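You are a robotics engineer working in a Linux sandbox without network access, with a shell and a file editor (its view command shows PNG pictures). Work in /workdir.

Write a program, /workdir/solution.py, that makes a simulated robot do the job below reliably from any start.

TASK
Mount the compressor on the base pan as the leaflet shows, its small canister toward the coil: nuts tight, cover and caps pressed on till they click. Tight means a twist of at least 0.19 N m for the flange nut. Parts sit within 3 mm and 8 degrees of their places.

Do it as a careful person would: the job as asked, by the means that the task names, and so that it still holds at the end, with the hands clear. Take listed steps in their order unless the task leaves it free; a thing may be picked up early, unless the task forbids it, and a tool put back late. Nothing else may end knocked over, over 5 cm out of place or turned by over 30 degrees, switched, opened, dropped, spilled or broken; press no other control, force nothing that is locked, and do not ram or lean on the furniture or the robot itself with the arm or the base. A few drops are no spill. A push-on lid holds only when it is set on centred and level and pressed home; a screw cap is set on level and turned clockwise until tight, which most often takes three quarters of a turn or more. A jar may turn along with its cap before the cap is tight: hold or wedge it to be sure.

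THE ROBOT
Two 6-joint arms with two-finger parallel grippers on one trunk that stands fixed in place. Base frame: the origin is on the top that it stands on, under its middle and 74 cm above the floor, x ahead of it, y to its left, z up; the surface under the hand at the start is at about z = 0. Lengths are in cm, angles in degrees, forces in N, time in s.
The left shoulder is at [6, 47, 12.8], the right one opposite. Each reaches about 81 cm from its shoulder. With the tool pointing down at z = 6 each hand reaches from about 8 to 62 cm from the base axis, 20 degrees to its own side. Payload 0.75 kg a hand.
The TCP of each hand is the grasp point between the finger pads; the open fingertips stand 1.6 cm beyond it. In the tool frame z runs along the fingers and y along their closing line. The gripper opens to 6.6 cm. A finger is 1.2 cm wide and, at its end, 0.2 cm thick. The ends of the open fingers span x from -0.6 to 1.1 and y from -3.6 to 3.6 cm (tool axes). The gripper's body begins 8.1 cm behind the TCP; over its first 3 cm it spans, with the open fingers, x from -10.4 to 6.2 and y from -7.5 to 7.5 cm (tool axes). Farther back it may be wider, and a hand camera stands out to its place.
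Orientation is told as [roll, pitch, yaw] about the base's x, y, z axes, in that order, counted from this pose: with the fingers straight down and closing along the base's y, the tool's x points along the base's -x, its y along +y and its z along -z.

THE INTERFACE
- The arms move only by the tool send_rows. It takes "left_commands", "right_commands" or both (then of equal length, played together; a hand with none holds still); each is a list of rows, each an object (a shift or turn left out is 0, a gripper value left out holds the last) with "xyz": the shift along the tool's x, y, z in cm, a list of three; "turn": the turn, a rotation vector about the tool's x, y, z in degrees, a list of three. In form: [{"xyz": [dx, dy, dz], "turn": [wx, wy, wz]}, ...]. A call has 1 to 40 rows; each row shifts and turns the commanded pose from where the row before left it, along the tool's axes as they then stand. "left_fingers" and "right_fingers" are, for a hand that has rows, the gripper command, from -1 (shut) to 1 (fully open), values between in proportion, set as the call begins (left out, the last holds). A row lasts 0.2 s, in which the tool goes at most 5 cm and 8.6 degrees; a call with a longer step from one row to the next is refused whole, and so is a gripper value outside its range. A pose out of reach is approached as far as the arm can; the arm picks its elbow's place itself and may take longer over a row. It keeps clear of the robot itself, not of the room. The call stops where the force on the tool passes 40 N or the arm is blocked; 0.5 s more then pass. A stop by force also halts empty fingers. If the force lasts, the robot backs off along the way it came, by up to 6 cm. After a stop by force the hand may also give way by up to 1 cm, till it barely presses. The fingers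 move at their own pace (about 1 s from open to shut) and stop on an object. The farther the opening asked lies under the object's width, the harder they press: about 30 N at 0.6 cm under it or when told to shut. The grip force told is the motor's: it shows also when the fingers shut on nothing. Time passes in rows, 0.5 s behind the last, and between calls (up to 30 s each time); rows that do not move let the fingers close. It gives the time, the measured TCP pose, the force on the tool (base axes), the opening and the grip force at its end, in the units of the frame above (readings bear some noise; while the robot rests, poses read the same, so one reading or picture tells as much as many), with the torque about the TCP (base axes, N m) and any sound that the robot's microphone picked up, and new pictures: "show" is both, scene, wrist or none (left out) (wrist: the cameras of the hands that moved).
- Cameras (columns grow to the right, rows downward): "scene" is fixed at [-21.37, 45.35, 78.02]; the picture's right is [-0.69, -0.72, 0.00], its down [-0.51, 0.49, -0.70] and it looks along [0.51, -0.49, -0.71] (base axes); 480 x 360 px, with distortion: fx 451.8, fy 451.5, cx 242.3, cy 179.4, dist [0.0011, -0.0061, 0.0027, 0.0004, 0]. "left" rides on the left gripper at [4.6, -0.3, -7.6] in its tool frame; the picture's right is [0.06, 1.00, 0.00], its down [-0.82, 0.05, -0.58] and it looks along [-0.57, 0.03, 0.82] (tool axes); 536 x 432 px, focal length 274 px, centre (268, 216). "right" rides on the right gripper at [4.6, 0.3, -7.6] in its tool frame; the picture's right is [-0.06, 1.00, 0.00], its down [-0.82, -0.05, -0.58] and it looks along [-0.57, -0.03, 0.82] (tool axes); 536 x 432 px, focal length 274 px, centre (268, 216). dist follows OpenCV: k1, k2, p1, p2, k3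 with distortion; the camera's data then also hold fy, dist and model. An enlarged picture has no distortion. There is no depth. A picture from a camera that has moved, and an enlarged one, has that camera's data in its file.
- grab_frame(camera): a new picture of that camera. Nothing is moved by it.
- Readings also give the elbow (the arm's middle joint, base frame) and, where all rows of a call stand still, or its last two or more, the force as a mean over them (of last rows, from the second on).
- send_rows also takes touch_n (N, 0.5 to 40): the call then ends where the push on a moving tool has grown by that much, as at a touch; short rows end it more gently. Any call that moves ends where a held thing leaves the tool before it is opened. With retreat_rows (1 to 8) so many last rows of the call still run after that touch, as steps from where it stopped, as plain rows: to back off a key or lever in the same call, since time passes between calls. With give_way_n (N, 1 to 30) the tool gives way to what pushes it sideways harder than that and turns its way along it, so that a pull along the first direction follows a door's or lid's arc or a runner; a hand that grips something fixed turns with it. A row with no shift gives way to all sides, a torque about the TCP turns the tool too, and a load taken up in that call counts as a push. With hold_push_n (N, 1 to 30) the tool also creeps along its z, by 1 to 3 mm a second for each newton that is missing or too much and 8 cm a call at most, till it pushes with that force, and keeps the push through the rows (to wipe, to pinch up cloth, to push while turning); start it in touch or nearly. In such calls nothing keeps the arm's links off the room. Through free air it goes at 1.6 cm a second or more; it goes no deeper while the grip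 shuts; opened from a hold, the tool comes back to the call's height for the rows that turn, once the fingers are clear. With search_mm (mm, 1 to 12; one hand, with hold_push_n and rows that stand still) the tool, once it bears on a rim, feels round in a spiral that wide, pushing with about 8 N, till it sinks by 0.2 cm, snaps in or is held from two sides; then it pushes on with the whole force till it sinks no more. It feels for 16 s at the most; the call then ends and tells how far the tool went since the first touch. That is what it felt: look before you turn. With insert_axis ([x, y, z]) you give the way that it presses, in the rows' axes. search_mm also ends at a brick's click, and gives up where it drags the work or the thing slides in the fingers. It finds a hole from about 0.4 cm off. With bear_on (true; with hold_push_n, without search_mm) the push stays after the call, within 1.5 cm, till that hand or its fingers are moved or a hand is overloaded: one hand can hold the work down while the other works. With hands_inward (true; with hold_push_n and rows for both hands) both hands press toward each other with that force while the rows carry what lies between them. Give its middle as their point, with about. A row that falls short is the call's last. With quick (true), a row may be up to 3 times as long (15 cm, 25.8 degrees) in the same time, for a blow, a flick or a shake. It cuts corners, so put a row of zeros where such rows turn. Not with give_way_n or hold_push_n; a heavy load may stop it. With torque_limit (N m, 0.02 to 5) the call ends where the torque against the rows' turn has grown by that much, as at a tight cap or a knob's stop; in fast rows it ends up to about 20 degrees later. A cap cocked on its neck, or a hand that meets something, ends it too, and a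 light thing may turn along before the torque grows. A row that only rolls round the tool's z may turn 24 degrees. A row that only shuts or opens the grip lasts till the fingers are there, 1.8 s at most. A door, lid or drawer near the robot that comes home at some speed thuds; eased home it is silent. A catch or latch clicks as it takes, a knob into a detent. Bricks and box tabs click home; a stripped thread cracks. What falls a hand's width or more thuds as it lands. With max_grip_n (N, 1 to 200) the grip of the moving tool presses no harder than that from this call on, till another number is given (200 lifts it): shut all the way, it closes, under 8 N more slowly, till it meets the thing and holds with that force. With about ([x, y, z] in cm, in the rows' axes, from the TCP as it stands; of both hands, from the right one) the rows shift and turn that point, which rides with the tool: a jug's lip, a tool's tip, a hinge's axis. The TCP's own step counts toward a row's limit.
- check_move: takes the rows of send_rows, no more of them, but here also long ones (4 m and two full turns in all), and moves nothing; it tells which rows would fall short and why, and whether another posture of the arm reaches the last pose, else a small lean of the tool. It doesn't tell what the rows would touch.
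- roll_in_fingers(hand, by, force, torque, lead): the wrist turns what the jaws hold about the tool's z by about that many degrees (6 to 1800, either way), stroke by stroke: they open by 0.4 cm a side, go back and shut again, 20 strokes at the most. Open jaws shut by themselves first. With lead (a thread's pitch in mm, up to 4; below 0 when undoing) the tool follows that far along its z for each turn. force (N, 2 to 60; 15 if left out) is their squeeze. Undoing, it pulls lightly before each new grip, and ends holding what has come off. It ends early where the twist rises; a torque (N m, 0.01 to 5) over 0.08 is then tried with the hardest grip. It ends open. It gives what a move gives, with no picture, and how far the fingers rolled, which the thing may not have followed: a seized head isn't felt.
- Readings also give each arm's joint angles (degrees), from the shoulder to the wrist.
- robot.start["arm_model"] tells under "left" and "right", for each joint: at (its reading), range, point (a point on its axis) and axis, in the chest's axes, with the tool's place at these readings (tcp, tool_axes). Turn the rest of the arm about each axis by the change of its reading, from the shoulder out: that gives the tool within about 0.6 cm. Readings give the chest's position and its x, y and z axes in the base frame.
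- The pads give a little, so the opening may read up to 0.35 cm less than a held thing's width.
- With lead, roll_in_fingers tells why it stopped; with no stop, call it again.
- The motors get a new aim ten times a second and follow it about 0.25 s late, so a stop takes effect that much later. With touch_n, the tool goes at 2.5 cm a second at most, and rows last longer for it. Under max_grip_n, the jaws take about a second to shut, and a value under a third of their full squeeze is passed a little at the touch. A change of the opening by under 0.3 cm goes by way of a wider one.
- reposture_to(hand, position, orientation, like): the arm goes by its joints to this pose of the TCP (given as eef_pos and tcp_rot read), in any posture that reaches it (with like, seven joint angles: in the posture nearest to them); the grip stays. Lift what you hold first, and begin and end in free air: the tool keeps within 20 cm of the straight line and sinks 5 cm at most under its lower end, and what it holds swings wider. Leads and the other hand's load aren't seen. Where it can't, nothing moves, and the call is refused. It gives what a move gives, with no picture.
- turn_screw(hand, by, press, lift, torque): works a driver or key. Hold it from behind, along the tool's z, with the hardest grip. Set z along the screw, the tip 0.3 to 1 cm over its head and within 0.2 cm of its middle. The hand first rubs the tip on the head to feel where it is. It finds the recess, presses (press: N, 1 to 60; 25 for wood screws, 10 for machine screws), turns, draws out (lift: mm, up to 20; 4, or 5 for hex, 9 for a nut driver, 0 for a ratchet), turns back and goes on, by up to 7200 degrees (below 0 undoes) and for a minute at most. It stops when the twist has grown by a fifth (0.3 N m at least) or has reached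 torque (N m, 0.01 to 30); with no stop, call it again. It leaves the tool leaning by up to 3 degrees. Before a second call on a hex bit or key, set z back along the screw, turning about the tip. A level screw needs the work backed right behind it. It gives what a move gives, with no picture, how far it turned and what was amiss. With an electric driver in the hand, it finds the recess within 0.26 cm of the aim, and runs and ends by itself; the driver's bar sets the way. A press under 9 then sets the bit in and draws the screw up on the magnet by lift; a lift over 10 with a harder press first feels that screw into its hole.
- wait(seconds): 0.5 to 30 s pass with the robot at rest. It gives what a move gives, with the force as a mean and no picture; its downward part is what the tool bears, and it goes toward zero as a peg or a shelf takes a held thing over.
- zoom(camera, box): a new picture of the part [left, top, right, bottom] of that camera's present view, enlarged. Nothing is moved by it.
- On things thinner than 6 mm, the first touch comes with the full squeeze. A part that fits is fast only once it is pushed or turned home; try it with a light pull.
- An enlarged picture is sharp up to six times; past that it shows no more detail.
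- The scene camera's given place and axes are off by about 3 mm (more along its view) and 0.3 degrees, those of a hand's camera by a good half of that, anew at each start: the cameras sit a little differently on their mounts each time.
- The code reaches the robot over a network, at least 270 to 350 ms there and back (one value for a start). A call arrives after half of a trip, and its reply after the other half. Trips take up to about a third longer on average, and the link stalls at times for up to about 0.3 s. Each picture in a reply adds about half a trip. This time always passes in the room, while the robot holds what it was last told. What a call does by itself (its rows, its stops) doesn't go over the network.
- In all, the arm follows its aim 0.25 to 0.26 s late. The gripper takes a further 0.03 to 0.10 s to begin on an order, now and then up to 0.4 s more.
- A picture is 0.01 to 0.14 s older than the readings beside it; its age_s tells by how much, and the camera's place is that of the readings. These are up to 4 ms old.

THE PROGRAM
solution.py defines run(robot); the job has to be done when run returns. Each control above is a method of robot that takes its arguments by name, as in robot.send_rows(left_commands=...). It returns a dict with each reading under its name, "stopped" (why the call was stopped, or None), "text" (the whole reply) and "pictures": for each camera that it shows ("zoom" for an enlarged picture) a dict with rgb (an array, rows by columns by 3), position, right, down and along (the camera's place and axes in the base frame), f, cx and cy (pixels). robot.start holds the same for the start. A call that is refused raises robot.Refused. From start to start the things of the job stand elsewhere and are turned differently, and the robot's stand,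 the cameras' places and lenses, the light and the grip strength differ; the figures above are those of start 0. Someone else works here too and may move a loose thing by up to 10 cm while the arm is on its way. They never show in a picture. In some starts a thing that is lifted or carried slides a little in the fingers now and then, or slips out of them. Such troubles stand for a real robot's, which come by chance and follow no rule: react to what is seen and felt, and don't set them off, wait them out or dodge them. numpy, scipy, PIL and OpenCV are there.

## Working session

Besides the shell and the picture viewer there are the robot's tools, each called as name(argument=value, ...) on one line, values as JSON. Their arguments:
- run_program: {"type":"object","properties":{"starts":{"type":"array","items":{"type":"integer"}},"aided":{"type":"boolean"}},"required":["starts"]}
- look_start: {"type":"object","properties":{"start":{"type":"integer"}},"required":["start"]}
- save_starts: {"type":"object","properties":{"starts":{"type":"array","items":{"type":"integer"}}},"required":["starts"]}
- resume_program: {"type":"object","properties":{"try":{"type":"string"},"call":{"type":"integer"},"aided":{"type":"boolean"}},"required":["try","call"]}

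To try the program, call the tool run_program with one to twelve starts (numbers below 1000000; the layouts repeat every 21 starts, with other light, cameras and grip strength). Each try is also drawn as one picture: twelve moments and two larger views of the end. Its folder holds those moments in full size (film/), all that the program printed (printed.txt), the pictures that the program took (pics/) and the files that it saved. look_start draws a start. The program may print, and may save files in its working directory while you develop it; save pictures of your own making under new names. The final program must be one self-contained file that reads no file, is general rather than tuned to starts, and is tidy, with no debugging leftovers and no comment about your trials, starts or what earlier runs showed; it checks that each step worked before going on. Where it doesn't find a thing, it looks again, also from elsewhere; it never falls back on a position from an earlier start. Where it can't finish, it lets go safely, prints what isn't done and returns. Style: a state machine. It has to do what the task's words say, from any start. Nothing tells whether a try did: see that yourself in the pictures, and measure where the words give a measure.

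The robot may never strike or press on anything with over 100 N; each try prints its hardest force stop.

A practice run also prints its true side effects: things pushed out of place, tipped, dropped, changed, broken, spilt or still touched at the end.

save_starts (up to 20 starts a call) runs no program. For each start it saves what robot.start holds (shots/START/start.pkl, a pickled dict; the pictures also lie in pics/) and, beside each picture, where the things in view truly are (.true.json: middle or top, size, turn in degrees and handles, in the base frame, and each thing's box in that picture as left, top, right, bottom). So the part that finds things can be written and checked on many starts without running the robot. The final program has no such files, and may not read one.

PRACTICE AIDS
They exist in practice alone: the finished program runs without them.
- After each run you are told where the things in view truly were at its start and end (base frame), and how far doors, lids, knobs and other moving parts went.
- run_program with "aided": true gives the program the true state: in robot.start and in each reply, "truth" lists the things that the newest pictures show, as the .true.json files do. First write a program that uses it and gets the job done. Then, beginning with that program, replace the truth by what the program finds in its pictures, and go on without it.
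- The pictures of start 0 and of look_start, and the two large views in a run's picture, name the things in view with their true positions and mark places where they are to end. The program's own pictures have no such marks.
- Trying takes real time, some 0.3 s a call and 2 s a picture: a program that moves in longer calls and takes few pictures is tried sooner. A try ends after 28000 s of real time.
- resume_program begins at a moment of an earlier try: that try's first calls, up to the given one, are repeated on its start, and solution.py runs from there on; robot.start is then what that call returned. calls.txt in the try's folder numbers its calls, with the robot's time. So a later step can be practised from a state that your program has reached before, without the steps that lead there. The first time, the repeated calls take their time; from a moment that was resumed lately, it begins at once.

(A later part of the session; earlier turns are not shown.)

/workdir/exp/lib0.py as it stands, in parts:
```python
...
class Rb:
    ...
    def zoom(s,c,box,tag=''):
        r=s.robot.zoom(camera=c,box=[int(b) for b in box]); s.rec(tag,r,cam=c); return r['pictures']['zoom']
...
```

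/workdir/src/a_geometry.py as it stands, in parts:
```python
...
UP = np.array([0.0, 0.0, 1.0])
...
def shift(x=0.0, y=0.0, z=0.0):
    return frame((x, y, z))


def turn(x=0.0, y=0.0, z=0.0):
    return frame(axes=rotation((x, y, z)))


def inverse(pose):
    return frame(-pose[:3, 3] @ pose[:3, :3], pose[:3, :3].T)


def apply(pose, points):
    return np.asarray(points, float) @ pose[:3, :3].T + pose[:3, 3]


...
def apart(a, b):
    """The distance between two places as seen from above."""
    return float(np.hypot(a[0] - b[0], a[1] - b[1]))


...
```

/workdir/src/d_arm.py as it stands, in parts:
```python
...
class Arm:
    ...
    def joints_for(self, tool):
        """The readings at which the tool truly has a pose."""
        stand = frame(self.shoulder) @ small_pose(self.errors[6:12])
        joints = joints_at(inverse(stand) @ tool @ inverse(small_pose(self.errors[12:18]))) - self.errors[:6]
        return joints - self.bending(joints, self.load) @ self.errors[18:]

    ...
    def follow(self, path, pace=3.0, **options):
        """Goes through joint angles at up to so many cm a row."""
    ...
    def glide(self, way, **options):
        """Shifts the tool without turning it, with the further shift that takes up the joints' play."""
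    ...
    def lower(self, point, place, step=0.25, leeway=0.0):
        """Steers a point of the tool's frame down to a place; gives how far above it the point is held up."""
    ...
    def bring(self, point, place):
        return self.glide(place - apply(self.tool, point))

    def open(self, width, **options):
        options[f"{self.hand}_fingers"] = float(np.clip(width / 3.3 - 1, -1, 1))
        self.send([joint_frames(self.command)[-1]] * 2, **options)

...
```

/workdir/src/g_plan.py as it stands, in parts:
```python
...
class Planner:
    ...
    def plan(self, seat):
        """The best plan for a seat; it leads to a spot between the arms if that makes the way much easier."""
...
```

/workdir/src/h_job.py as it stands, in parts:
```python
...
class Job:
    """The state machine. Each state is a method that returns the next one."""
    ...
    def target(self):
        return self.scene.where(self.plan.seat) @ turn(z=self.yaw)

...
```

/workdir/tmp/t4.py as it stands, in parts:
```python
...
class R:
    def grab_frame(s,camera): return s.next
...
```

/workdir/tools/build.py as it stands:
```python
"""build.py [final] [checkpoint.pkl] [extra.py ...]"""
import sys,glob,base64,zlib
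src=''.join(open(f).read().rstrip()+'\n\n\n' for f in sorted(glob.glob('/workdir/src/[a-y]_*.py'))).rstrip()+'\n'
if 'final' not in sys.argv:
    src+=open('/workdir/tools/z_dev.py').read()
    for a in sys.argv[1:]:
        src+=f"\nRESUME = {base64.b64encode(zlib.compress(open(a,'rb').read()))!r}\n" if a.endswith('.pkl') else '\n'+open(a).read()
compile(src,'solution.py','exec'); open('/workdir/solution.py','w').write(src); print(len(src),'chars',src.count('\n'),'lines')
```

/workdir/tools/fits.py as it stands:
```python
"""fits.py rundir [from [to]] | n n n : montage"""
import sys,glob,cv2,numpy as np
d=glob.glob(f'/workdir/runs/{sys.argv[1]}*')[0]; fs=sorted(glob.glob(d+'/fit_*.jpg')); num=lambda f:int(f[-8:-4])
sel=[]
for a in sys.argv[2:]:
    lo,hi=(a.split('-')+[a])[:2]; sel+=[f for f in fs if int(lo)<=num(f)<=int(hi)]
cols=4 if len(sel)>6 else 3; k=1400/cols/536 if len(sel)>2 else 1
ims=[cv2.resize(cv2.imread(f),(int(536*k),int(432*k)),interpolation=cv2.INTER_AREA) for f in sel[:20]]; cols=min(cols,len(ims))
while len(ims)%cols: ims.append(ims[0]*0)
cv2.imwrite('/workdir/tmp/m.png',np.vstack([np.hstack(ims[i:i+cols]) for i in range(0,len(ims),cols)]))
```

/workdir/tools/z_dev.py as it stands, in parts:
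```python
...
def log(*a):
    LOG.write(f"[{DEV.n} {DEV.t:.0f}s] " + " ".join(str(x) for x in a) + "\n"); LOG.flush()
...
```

run_program(starts=[8], aided=true)

```text
start 8: the program ran to its end; ended at 495 s after 298 calls; force stops 0; side effects: cp nut2 is still touched; picture: runs/031_start8/film.png
truly, at the start (base frame, cm): compressor middle [29.0, 24.8, 6.4], turned -174.0 degrees; rubber grommet middle [14.2, -3.3, 0.8], turned -8.0 degrees; rubber grommet middle [13.5, -29.0, 0.8], turned 123.0 degrees; rubber grommet middle [9.4, -18.3, 0.8], turned -144.0 degrees; overload protector middle [18.1, 41.0, 0.7], turned 86.0 degrees; flange nut middle [30.8, -20.0, 0.5], turned -156.0 degrees; flange nut middle [30.9, -33.8, 0.5], turned -163.0 degrees; flange nut middle [17.3, -17.1, 0.5], turned 56.0 degrees; terminal cover middle [11.5, 13.4, 1.2], turned -146.0 degrees; red pipe cap middle [36.8, 38.2, 0.8], turned -4.0 degrees; blue pipe cap middle [31.7, 42.9, 0.8], turned 107.0 degrees; nut driver middle [33.0, -39.0, 9.3], turned -90.0 degrees; base pan middle [31.0, 0.0, 3.9], turned -90.0 degrees; leaflet middle [61.0, -10.7, 13.3], turned -81.0 degrees
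truly, at the end (base frame, cm): compressor middle [28.6, -0.1, 8.7], turned -90.0 degrees; rubber grommet middle [23.2, 0.1, 1.5], turned 111.0 degrees; rubber grommet middle [31.9, 5.1, 1.5], turned -88.0 degrees; rubber grommet middle [32.0, -5.0, 1.5], turned 50.0 degrees; overload protector middle [18.1, 41.0, 0.7], turned 86.0 degrees; flange nut middle [30.8, -20.0, 0.5], turned -156.0 degrees; flange nut middle [30.9, -33.8, 0.5], turned -163.0 degrees; flange nut middle [32.0, 5.0, 3.8], turned 22.0 degrees; terminal cover middle [11.5, 13.4, 1.2], turned -146.0 degrees; blue pipe cap middle [31.7, 42.9, 0.8], turned 107.0 degrees; base pan middle [31.0, 0.0, 3.9], turned -90.0 degrees; nut driver middle [33.0, -39.0, 9.3], turned -90.0 degrees; leaflet middle [61.0, -10.7, 13.3], turned -81.0 degrees
short 0.28
off [ 0.01  0.07  0.24 -0.16  1.14 -1.  ]
short 0.29
off [-0.02  0.12  0.24  0.06 -0.81 -0.57]
short 0.37
off [ 0.02  0.09  0.25  0.17  1.17 -0.04]
short 0.25
off [-0.02 -0.05  0.08  0.13 -0.14  0.06]
short 0.68
```

```bash
cd /workdir && sed -i 's/; s\/ cpu\[0-9\]+\/\/;/; s\/ cpu[0-9]+\/\/; s\/ moved\\[[^]]*\\]\/\/;/' tools/lg; cat tools/lg | tail -1; ls runs | tail -1; tools/lg 031 37
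```

```text
awk -v a=${2:-0} -v b=${3:-99999} '{n=substr($1,2)+0; if($1!~/^\[/ || (n>=a&&n<=b))print}' /workdir/runs/$1*/log.txt | sed -E 's/ +/ /g; s/\[ /[/g; s/ shown/ s/; s/ cpu[0-9]+//; s/ moved\[[^]]*\]//; s/ [0-9]+s\]/]/' | cut -c1-${W:-170}
031_start8
[42] fit grommet q0.84 s1.00 at[13.84 -29.18 0.32] yaw0.1 tilt0.4 truth[13.5, -29.0, 0.8] yaw123.0 tilt0 err[0.34 -0.17 0.32]
[42] STATE grasp grommet right w6.62 cost1.3 lean10 to seat0
[46] fit grommet q0.96 s1.00 at[13.79 -29.14 0.01] yaw-0.0 tilt0.1 truth[13.5, -29.0, 0.8] yaw123.0 tilt0 err[0.29 -0.14 0.01]
[53] lower 6 miss [0. 0. 0.09] lead [0.22 0.31 0.5 0.13 -0.21 0.32]
[56] fit grommet q0.96 s0.77 at[13.79 -29.15 0.04] yaw-0.0 tilt0.5 truth[13.5, -29.0, 0.8] yaw123.0 tilt0 err[0.29 -0.15 0.04]
[56] STATE carry grommet right w2.27
[59] fit grommet q0.95 s0.77 at[13.73 -28.99 2.51] yaw0.0 tilt0.5 truth[13.5, -28.8, 3.3] yaw123.0 tilt0 err[0.22 -0.2 0.01]
[60] STATE align grommet right w2.27
[62] fit grommet q0.91 s0.77 at[29.96 2.29 4.85] yaw150.7 tilt0.4 truth[29.8, 2.4, 5.7] yaw-86.0 tilt2 err[0.16 -0.12 -0.05]
[64] fit landmark q0.49 s1.00 at[31.13 -0.8 0.33] yaw0.0 tilt0.3 
[64] fit landmark q0.98 s1.00 at[31.11 -0.24 0.26] yaw-0.5 tilt1.3 
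[67] fit grommet q0.89 s0.77 at[29.6 2.04 4.82] yaw149.4 tilt0.8 truth[29.7, 2.5, 5.7] yaw-88.0 tilt1 err[-0.11 -0.45 -0.08]
[69] fit landmark q0.98 s1.00 at[30.85 -0.46 0.18] yaw0.1 tilt0.2 
[69] STATE insert grommet right w2.27
[74] lower 4 miss [0.05 0.03 0.02] lead [-0.06 0.5 0.44 0.03 -0. 0.02]
[78] lower 4 miss [-0.08 -0.05 0.02] lead [0.21 0.66 0.97 -0.1 -0.24 0.4 ]
[88] lower 10 miss [-0.06 -0.01 -0.28] lead [0.22 1.61 0.68 0.11 -0.8 0.22]
[88] PRINT short 0.28
[88] STATE release grommet right w2.23
[91] fit grommet q0.88 s0.76 at[31.75 4.55 0.79] yaw149.1 tilt0.2 truth[31.9, 5.0, 1.5] yaw-87.0 tilt1 err[-0.15 -0.45 0.09]
[93] STATE check grommet right w3.74
[95] fit grommet q0.95 s0.90 at[31.74 4.6 0.79] yaw149.1 tilt1.1 truth[31.9, 5.1, 1.5] yaw-87.0 tilt0 err[-0.15 -0.5 0.09]
[95] PRINT off [0.01 0.07 0.24 -0.16 1.14 -1. ]
[95] STATE choose grommet right w3.74
[95] STATE approach grommet right w3.74 cost1.5 lean10 to seat1
[99] fit grommet q0.81 s1.00 at[14.09 -4.05 -0.06] yaw-0.0 tilt0.1 truth[14.2, -3.3, 0.8] yaw-8.0 tilt0 err[-0.11 -0.75 -0.06]
[99] STATE grasp grommet right w6.6 cost1.5 lean10 to seat1
[103] fit grommet q0.86 s1.00 at[14.11 -4.07 -0.03] yaw-0.0 tilt0.1 truth[14.2, -3.3, 0.8] yaw-8.0 tilt0 err[-0.09 -0.77 -0.03]
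[110] lower 6 miss [-0.04 0.07 0.08] lead [0.28 0.9 0.41 -0.25 -0.03 0.67]
[113] fit grommet q0.96 s0.76 at[14.09 -4.09 0.02] yaw0.1 tilt0.7 truth[14.2, -3.3, 0.8] yaw-8.0 tilt0 err[-0.11 -0.78 0.02]
[113] STATE carry grommet right w2.23
[116] fit grommet q0.95 s0.75 at[14.03 -3.93 2.59] yaw-0.0 tilt1.0 truth[14.1, -3.1, 3.4] yaw-8.0 tilt0 err[-0.06 -0.82 -0.01]
[117] STATE align grommet right w2.23
[119] fit grommet q0.74 s0.75 at[25.52 -0.73 4.75] yaw119.9 tilt0.5 truth[25.4, -0.2, 5.5] yaw112.0 tilt1 err[0.12 -0.53 0.05]
[121] fit landmark q0.87 s1.00 at[31.14 -0.5 0.24] yaw0.1 tilt0.2 
[121] STATE insert grommet right w2.23
[127] lower 5 miss [-0.02 0.04 0.07] lead [0.16 0.44 0.43 0.11 -0.04 -0.12]
[131] lower 4 miss [0. 0.01 0.02] lead [0.29 0.77 0.65 0.15 -0.2 -0.15]
[141] lower 10 miss [-0.01 -0.03 -0.29] lead [0.27 1.34 1.21 0.13 -1.24 -0.16]
[141] PRINT short 0.29
[141] STATE release grommet right w2.23
[144] fit grommet q0.67 s0.75 at[23.19 -0.49 0.76] yaw119.5 tilt0.8 truth[23.2, 0.1, 1.5] yaw111.0 tilt1 err[-0. -0.59 0.06]
[146] STATE check grommet right w3.82
[148] fit grommet q0.90 s0.89 at[23.15 -0.44 0.79] yaw119.5 tilt0.8 truth[23.2, 0.1, 1.5] yaw111.0 tilt0 err[-0.06 -0.54 0.09]
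[148] PRINT off [-0.02 0.12 0.24 0.06 -0.81 -0.57]
[148] STATE choose grommet right w3.82
[148] STATE approach grommet right w3.82 cost1.4 lean10 to seat2
[152] fit grommet q0.82 s1.00 at[9.43 -19.12 -0.03] yaw0.0 tilt0.1 truth[9.4, -18.3, 0.8] yaw-144.0 tilt0 err[0.03 -0.82 -0.03]
[152] STATE grasp grommet right w6.59 cost1.3 lean10 to seat2
[156] fit grommet q0.81 s1.00 at[9.45 -19.11 0. ] yaw-0.0 tilt0.1 truth[9.4, -18.3, 0.8] yaw-144.0 tilt0 err[0.05 -0.81 0. ]
[164] lower 7 miss [-0.05 -0.01 0.2 ] lead [0.34 0.47 0.53 -0.07 -0.03 0.19]
[167] fit grommet q0.81 s0.73 at[9.45 -19.18 0.02] yaw-0.0 tilt0.5 truth[9.4, -18.3, 0.8] yaw-144.0 tilt0 err[0.04 -0.87 0.02]
[167] STATE carry grommet right w2.19
[170] fit grommet q0.82 s0.72 at[9.41 -19.09 2.62] yaw0.1 tilt0.7 truth[9.4, -18.2, 3.4] yaw-144.0 tilt0 err[0.01 -0.89 0.02]
[171] STATE align grommet right w2.19
[173] fit grommet q0.87 s0.73 at[29.59 -5.65 5.11] yaw-165.5 tilt0.2 truth[29.8, -5.1, 5.9] yaw50.0 tilt1 err[-0.21 -0.55 0.01]
[175] fit landmark q0.95 s1.00 at[30.82 -0.54 0.24] yaw0.0 tilt0.0 
[175] STATE insert grommet right w2.19
[180] lower 4 miss [0.04 0.09 0.16] lead [-0.31 0.72 0.29 -0.03 0.09 -0.04]
[184] lower 4 miss [-0.04 0.03 0.04] lead [-0.04 0.88 0.46 -0.05 -0.03 0.16]
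[193] lower 9 miss [-0.07 0.01 -0.37] lead [0.26 1.2 1.02 -0.03 -1.01 0.62]
[193] PRINT short 0.37
[193] STATE release grommet right w2.19
[196] fit grommet q0.87 s0.73 at[31.77 -5.55 0.8 ] yaw-165.1 tilt0.7 truth[31.9, -4.9, 1.5] yaw50.0 tilt1 err[-0.13 -0.66 0.1 ]
[198] STATE check grommet right w3.81
[200] fit grommet q0.94 s0.90 at[31.76 -5.48 0.8 ] yaw-165.0 tilt1.2 truth[31.9, -4.9, 1.5] yaw51.0 tilt0 err[-0.13 -0.59 0.1 ]
[200] PRINT off [0.02 0.09 0.25 0.17 1.17 -0.04]
[200] STATE choose grommet right w3.81
[200] STATE approach compressor right w3.81 cost0.1 lean10 to seat3
[205] fit compressor q0.74 s1.00 at[29.33 23.77 0.02] yaw-84.0 tilt0.1 truth[29.0, 24.8, 6.4] yaw-174.0 tilt0 err[0.33 -1.03 0.02]
[205] STATE grasp compressor left w6.6 cost0.0 lean10 to seat3
[209] fit compressor q0.75 s1.00 at[29.28 23.74 0.01] yaw-84.1 tilt0.0 truth[29.0, 24.8, 6.4] yaw-174.0 tilt0 err[0.28 -1.05 0.01]
[219] lower 9 miss [-0.05 -0.01 0.09] lead [-0.56 0.55 0.53 -0.09 -0.02 -0.42]
[222] fit compressor q0.72 s0.83 at[29.27 23.69 0.03] yaw-83.9 tilt0.4 truth[29.0, 24.8, 6.4] yaw-174.0 tilt0 err[0.25 -1.08 0.03]
[222] STATE carry compressor left w5.52
[225] fit compressor q0.70 s0.83 at[29.16 23.79 2.24] yaw-83.7 tilt0.2 truth[28.9, 24.8, 8.6] yaw-173.0 tilt0 err[0.28 -1. 0.04]
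[226] STATE align compressor left w5.52
[228] fit compressor q0.66 s0.83 at[26.25 1.93 4.7 ] yaw-0.3 tilt0.3 truth[25.8, 2.4, 11.1] yaw-90.0 tilt1 err[0.48 -0.49 -0. ]
[230] fit landmark q0.69 s0.51 at[31.05 -0.48 0.24] yaw-0.5 tilt0.1 
[230] STATE insert compressor left w5.52
[235] lower 4 miss [-0.04 -0.02 0.01] lead [-0.38 -0.31 0.77 0.03 -0.02 0.04]
[240] lower 5 miss [0.05 0.03 0.03] lead [0.1 0.17 0.65 -0.06 -0.28 0.3 ]
[245] lower 5 miss [0.02 0.1 -0.25] lead [-0.15 1.26 1.04 0.05 -0.88 -0.07]
[245] PRINT short 0.25
[245] STATE release compressor left w5.52
[248] fit compressor q0.68 s0.83 at[28.94 -0.64 2.33] yaw-0.5 tilt0.2 truth[28.6, 0.0, 8.7] yaw-90.0 tilt0 err[0.36 -0.65 0.03]
[250] STATE check compressor left w6.6
[252] fit compressor q0.71 s0.97 at[28.91 -0.59 2.22] yaw-0.4 tilt0.2 truth[28.6, 0.0, 8.7] yaw-90.0 tilt0 err[0.3 -0.61 -0.08]
[252] PRINT off [-0.02 -0.05 0.08 0.13 -0.14 0.06]
[252] STATE choose compressor left w6.6
[252] STATE approach flange nut left w6.6 cost6.1 lean29 to seat4
[257] fit flange nut q0.76 s1.00 at[17.11 -17.82 -0.36] yaw26.7 tilt0.2 truth[17.3, -17.1, 0.5] yaw56.0 tilt0 err[-0.19 -0.72 -0.36]
[257] STATE approach flange nut left w6.6 cost8.5 lean20 to seat4
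[262] fit flange nut q0.78 s1.00 at[17.12 -17.75 -0.08] yaw26.5 tilt0.0 truth[17.3, -17.1, 0.5] yaw56.0 tilt0 err[-0.18 -0.65 -0.08]
[262] STATE grasp flange nut left w6.6 cost9.1 lean20 to seat4
[266] fit flange nut q0.77 s1.00 at[17.12 -17.82 -0.04] yaw26.5 tilt0.1 truth[17.3, -17.1, 0.5] yaw56.0 tilt0 err[-0.18 -0.72 -0.04]
[272] lower 5 miss [0.06 -0.01 -0.03] lead [0.24 0.74 0.54 0.3 -0.2 -0.38]
[275] fit flange nut q0.75 s0.80 at[16.98 -17.96 -0.01] yaw26.0 tilt2.9 truth[17.2, -17.3, 0.5] yaw48.0 tilt3 err[-0.24 -0.67 -0.01]
[275] STATE carry flange nut left w1.55
[278] fit flange nut q0.80 s0.80 at[17.07 -17.68 1.78] yaw25.7 tilt3.8 truth[17.2, -17.0, 2.3] yaw48.0 tilt3 err[-0.15 -0.7 -0.02]
[279] STATE align flange nut left w1.55
[281] fit flange nut q0.80 s0.79 at[31.71 7.32 4.53] yaw-0.2 tilt0.4 truth[31.8, 8.0, 5.2] yaw23.0 tilt2 err[-0.09 -0.68 -0.17]
[283] fit landmark q0.93 s0.69 at[30.9 -0.64 0.3 ] yaw-0.1 tilt0.0 
[283] STATE insert flange nut left w1.55
[289] lower 5 miss [0.04 0.05 0.07] lead [0.41 0.63 0.51 -0.1 0.01 0.34]
[295] lower 6 miss [0.02 -0.03 -0.12] lead [-0.25 1.27 0.67 -0.02 -0.87 0.25]
[298] lower 3 miss [0.01 0.06 -0.68] lead [-0.31 1.52 0.82 0.17 -0.77 0.35]
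[298] PRINT short 0.68
```

```bash
cd /workdir && python3 tools/fits.py 031 95 228 230 252 257 262 266 275 281 283; tools/mv 031 292 298 | grep pos
```

```text
292 l rows1 [0.03 0.04 0.23 0. 0. 0. ] pos[32.28 5.56 4.79] F[0.0 -0.1 5.1] T[0.09 -0.01 0.03] w1.55 g33.3
293 l rows1 [0.11 0.07 0.24 0. 0. 0. ] pos[32.28 5.55 4.79] F[2.5 0.9 9.0] T[0.15 0.03 -0.07] w1.55 g33.2
294 l rows1 [-0.07 -0.01 0.17 0. 0. 0. ] pos[32.27 5.54 4.76] F[2.1 0.6 12.0] T[0.15 0.07 -0.02] w1.55 g32.7
295 l rows1 [-0.06 -0.01 0.14 0. 0. 0. ] pos[32.27 5.55 4.73] F[0.8 2.2 11.7] T[0.15 0.11 -0.08] w1.55 g33.1
296 l rows1 [-0.12 -0.01 0.28 0. 0. 0. ] pos[32.26 5.54 4.7] F[0.9 3.5 14.2] T[0.21 0.16 -0.04] w1.59 g32.9
297 l rows1 [-0.12 -0.01 0.28 0. 0. 0. ] pos[32.27 5.52 4.65] F[0.2 3.6 16.9] T[0.18 0.23 -0.11] w1.59 g32.4
298 l rows1 [-0.12 -0.01 0.27 0. 0. 0. ] pos[32.28 5.48 4.64] F[-0.1 5.9 19.2] T[0.23 0.3 -0.12] w1.59 g32.6
```

View /workdir/tmp/m.png

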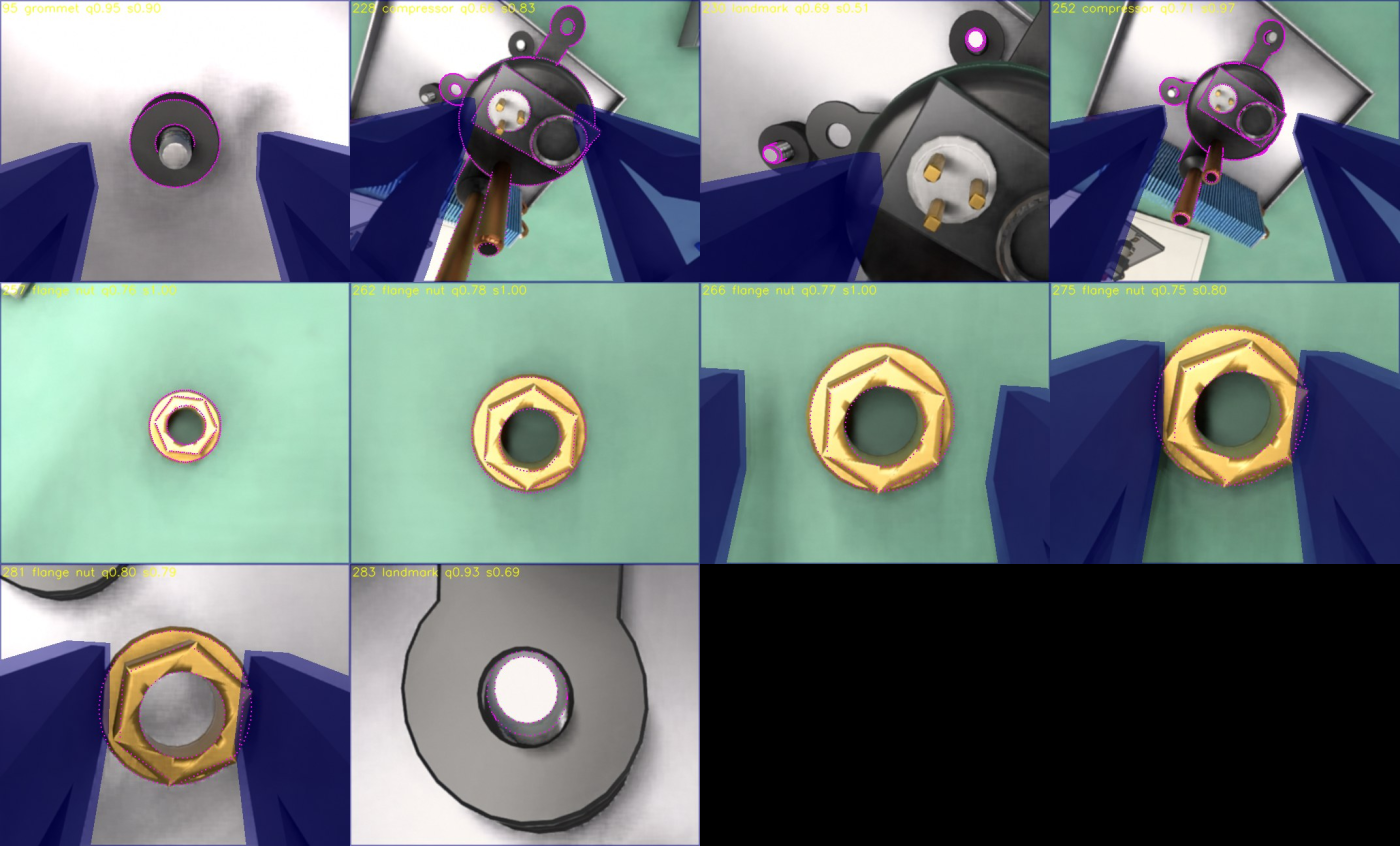

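```bash
cd /workdir && for r in 002 003 004_start0 005 006; do echo $r $(ls runs/$r*/pics/*.png | wc -l); done; python3 - <<'E'
import cv2,glob,numpy as np
fs=sorted(glob.glob('runs/002*/pics/*zoom.png'))[:12]+sorted(glob.glob('runs/003*/pics/*zoom.png'))[:18]
ims=[]
for f in fs:
    im=cv2.resize(cv2.imread(f),(200,160),interpolation=cv2.INTER_AREA); cv2.putText(im,f[5:8]+'/'+f[-12:-9],(2,14),0,.5,(0,0,255),1); ims.append(im)
while len(ims)%6: ims.append(ims[0]*0)
cv2.imwrite('tmp/m.png',np.vstack([np.hstack(ims[i:i+6]) for i in range(0,len(ims),6)]))
E
```

```text
002 12
003 4
004_start0 29
005 16
006 20
```

View /workdir/tmp/m.png

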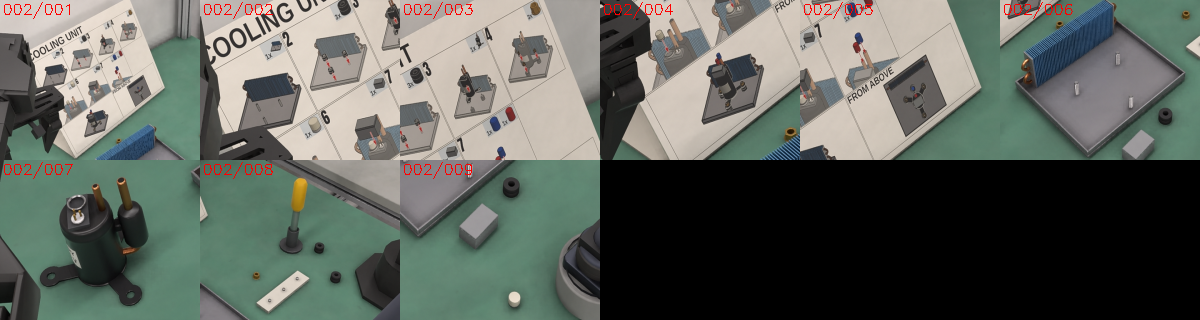

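```bash
cd /workdir && python3 - <<'E'
import cv2,glob,numpy as np
ims=[cv2.resize(cv2.imread(glob.glob(f'runs/002*/pics/00{k}_zoom.png')[0]),None,fx=1.4,fy=1.4,interpolation=cv2.INTER_CUBIC) for k in (3,5,2,8)]
cv2.imwrite('tmp/m.png',np.vstack([np.hstack(ims[:2]),np.hstack(ims[2:])]))
E
```

```text
(no output)
```

View /workdir/tmp/m.png

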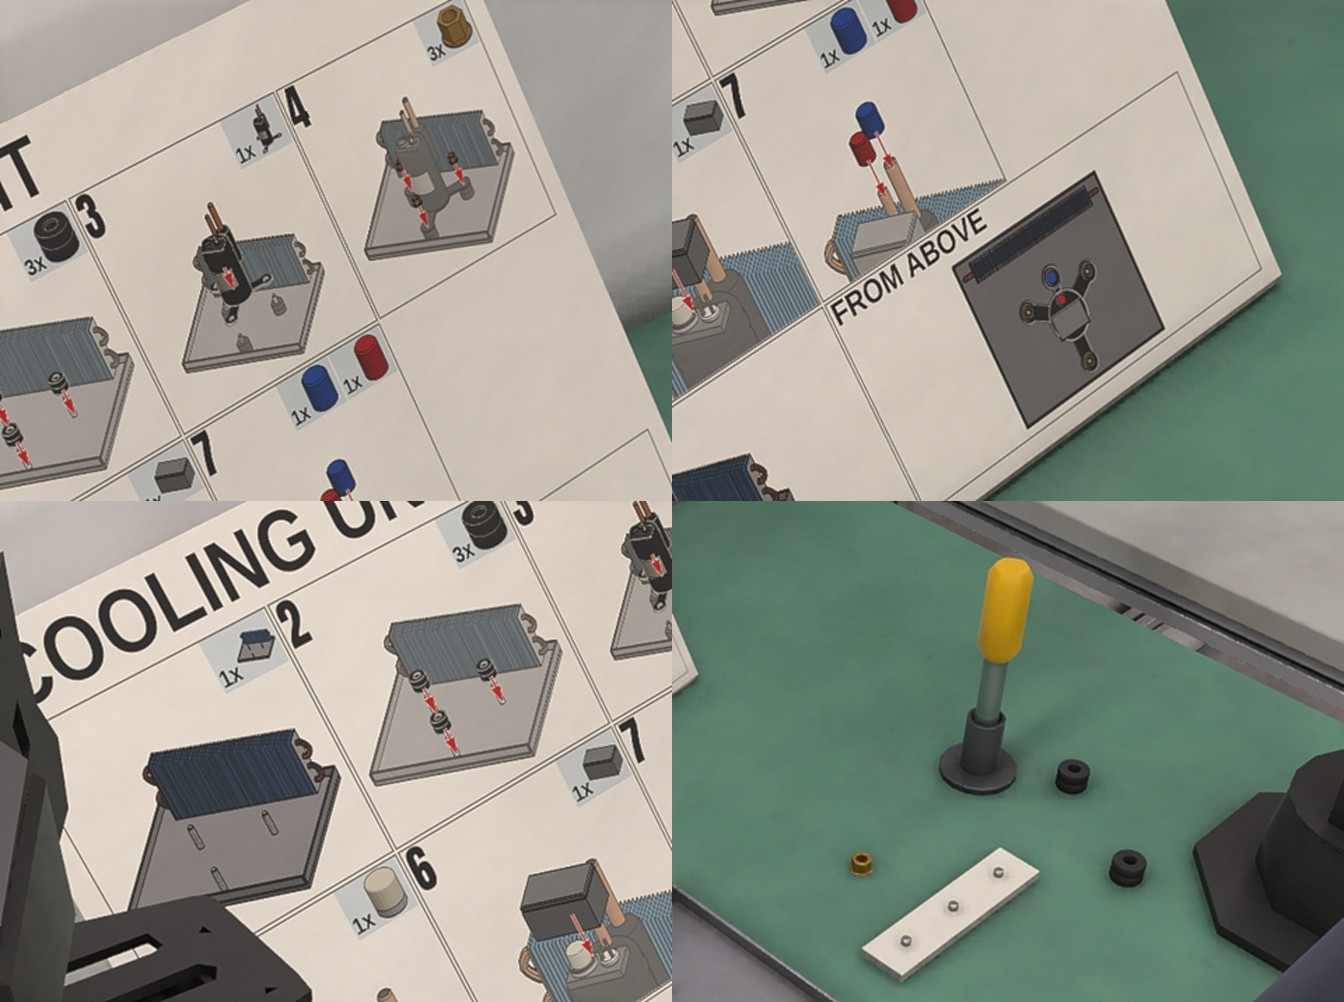

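```bash
cd /workdir && cat > exp/x5.py <<'E'
def truth(arm,name,near):
    r=DEV.grab_frame(camera=arm.hand); c=[t for t in r['truth'] if name in t['name']]; p=[t for t in r['truth'] if 'pan' in t['name']]
    t=min(c,key=lambda t:apart(t['centre'],near)); return t['centre'],t['yaw'],t['tilt'],p[0]['centre'][:2] if p else None
def insert(self):
    arm, part, seat = self.arm, self.part, self.plan.seat
    point, place, mouth = part.grip[:3, 3], self.target[:3, 3], self.plan.seat.mouth
    arm.bring(point, place + (mouth + 1.2) * UP); arm.lower(point, place + (mouth + 0.3) * UP, 0.25); arm.lower(point, place + (mouth - 0.5) * UP, 0.2)
    log('RES',apply(arm.tool,point)-place,truth(arm,'flange',place))
    T=self.target; z=apply(arm.tool,point)[2]-place[2]
    pose=lambda a:T@shift(z=z)@turn(z=a)@inverse(part.grip)
    a0=0
    for k in range(10):
        arm.follow([arm.joints_for(pose(a)) for a in np.arange(a0-5,-21,-5)]); l=arm.lead.copy(); w=arm.width; tq=arm.reply[arm.hand+'_torque']
        t=truth(arm,'flange',place)
        arm.open(2.3); e=apply(arm.tool,point)-place-z*UP
        arm.follow([arm.joints_for(pose(a)) for a in np.arange(-15,21,5)]); a0=20; e2=apply(arm.tool,point)-place-z*UP
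        log('RES',k,'w',w,'lead',l,'T',tq,t,'free',e,'back',e2)
        if np.linalg.norm(e2)>.12: arm.glide(-e2)
        arm.lead=arm.slack; arm.open(0); z+=(t[0][2]-.5-2.56+.08-z)*.5
Job.insert=insert
E
python3 tools/build.py runs/031_start8/ck_0283_insert.pkl exp/x5.py
```

```text
265133 chars 1606 lines
```

resume_program(try="031_start8", call=283, aided=true)

```text
start 8: the program ran to its end; ended at 579 s after 70 calls; force stops 0; side effects: cp nut2 is still touched; picture: runs/032_start8/film.png
truly, at the start (base frame, cm): compressor middle [29.0, 24.8, 6.4], turned -174.0 degrees; rubber grommet middle [14.2, -3.3, 0.8], turned -8.0 degrees; rubber grommet middle [13.5, -29.0, 0.8], turned 123.0 degrees; rubber grommet middle [9.4, -18.3, 0.8], turned -144.0 degrees; overload protector middle [18.1, 41.0, 0.7], turned 86.0 degrees; flange nut middle [30.8, -20.0, 0.5], turned -156.0 degrees; flange nut middle [30.9, -33.8, 0.5], turned -163.0 degrees; flange nut middle [17.3, -17.1, 0.5], turned 56.0 degrees; terminal cover middle [11.5, 13.4, 1.2], turned -146.0 degrees; red pipe cap middle [36.8, 38.2, 0.8], turned -4.0 degrees; blue pipe cap middle [31.7, 42.9, 0.8], turned 107.0 degrees; nut driver middle [33.0, -39.0, 9.3], turned -90.0 degrees; base pan middle [31.0, 0.0, 3.9], turned -90.0 degrees; leaflet middle [61.0, -10.7, 13.3], turned -81.0 degrees
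truly, at the end (base frame, cm): compressor middle [28.6, 0.0, 8.7], turned -91.0 degrees; rubber grommet middle [32.0, 5.1, 1.5], turned -88.0 degrees; rubber grommet middle [31.9, -5.0, 1.5], turned 50.0 degrees; overload protector middle [18.1, 41.0, 0.7], turned 86.0 degrees; flange nut middle [30.8, -20.0, 0.5], turned -156.0 degrees; flange nut middle [30.9, -33.8, 0.5], turned -163.0 degrees; flange nut middle [32.0, 5.0, 3.7], turned -9.0 degrees; terminal cover middle [11.5, 13.4, 1.2], turned -146.0 degrees; blue pipe cap middle [31.7, 42.9, 0.8], turned 107.0 degrees; base pan middle [31.1, 0.0, 3.9], turned -91.0 degrees; nut driver middle [33.0, -39.0, 9.3], turned -90.0 degrees; leaflet middle [61.0, -10.7, 13.3], turned -81.0 degrees
```

```bash
cd /workdir && W=230 tools/lg 032
```

```text
[283] STATE insert flange nut left w1.55
[289] lower 5 miss [0.03 -0.06 0.08] lead [0.37 0.56 0.58 -0.1 -0.04 0.21]
[295] lower 6 miss [0. -0.02 -0.15] lead [-0.35 1.33 0.74 -0.18 -0.8 0.38]
[296] RES [-0. 0.02 0.69] ([31.9, 5.1, 3.8], 21.0, 0, [31.0, 0.0])
[300] RES 0 w 1.58 lead [-0.39 1.43 -0.54 0.15 -0.42 0.65] T [-0.04, -0.01, 0.12] ([31.9, 5.1, 3.8], 3.0, 0, [31.0, 0.0]) free [-0.06 -0.17 -0.19] back [0.12 -0.16 -0.48]
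[306] RES 1 w 1.22 lead [-0.29 0.88 -0.6 0.35 0.05 0.07] T [-0.06, -0.04, 0.09] ([31.9, 5.0, 3.8], -50.0, 0, [31.0, 0.0]) free [0.1 0.1 0.15] back [-0.03 -0.1 0.03]
[311] RES 2 w 1.35 lead [0.22 0.97 -0.66 0.09 0.5 0.5 ] T [-0.14, 0.06, 0.13] ([31.9, 5.0, 3.8], -94.0, 0, [31.0, 0.0]) free [-0.03 0.06 0.02] back [-0.05 0.07 -0.23]
[317] RES 3 w 1.45 lead [0.12 0.92 -0.88 0.56 0.52 0.16] T [-0.08, -0.06, 0.15] ([31.9, 5.0, 3.8], -134.0, 0, [31.0, 0.0]) free [0.02 0.03 0.06] back [0.23 -0.04 0.03]
[323] RES 4 w 1.22 lead [0.09 0.92 -0.62 0.02 0.13 0.75] T [-0.15, -0.11, 0.11] ([31.9, 5.0, 3.8], -168.0, 0, [31.0, 0.0]) free [0.15 -0.06 0.09] back [0.04 -0.19 0.02]
[329] RES 5 w 1.37 lead [0.02 0.88 -0.71 0.5 0.48 0.29] T [-0.05, 0.09, 0.1] ([31.9, 5.1, 3.7], 149.0, 0, [31.0, 0.1]) free [0.03 0.17 0.05] back [0.3 -0.07 -0.2 ]
[335] RES 6 w 1.4 lead [0.15 0.84 -0.49 0.11 -0.38 0.36] T [-0.17, -0.15, 0.1] ([31.9, 5.1, 3.7], 111.0, 0, [30.9, 0.1]) free [0.01 0.12 -0.01] back [0.08 -0.01 -0.02]
[340] RES 7 w 1.25 lead [0.12 1.1 -0.84 0.42 0.36 0.4 ] T [-0.04, 0.09, 0.13] ([32.0, 5.1, 3.7], 71.0, 0, [31.0, 0.1]) free [-0.03 0.06 -0. ] back [0.03 -0.03 -0.25]
[346] RES 8 w 1.32 lead [-0.02 0.77 -0.39 0.23 -0.27 0.34] T [-0.17, -0.07, 0.12] ([31.9, 5.1, 3.7], 25.0, 0, [31.0, 0.1]) free [0.14 0.06 0.12] back [0.14 -0.1 -0.07]
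[352] RES 9 w 1.39 lead [-0.2 0.83 -0.6 0.47 -0.03 -0.07] T [-0.11, -0.14, 0.1] ([32.0, 5.1, 3.7], -16.0, 0, [31.1, 0.1]) free [0.13 0.06 0.08] back [0. -0.11 -0.03]
```

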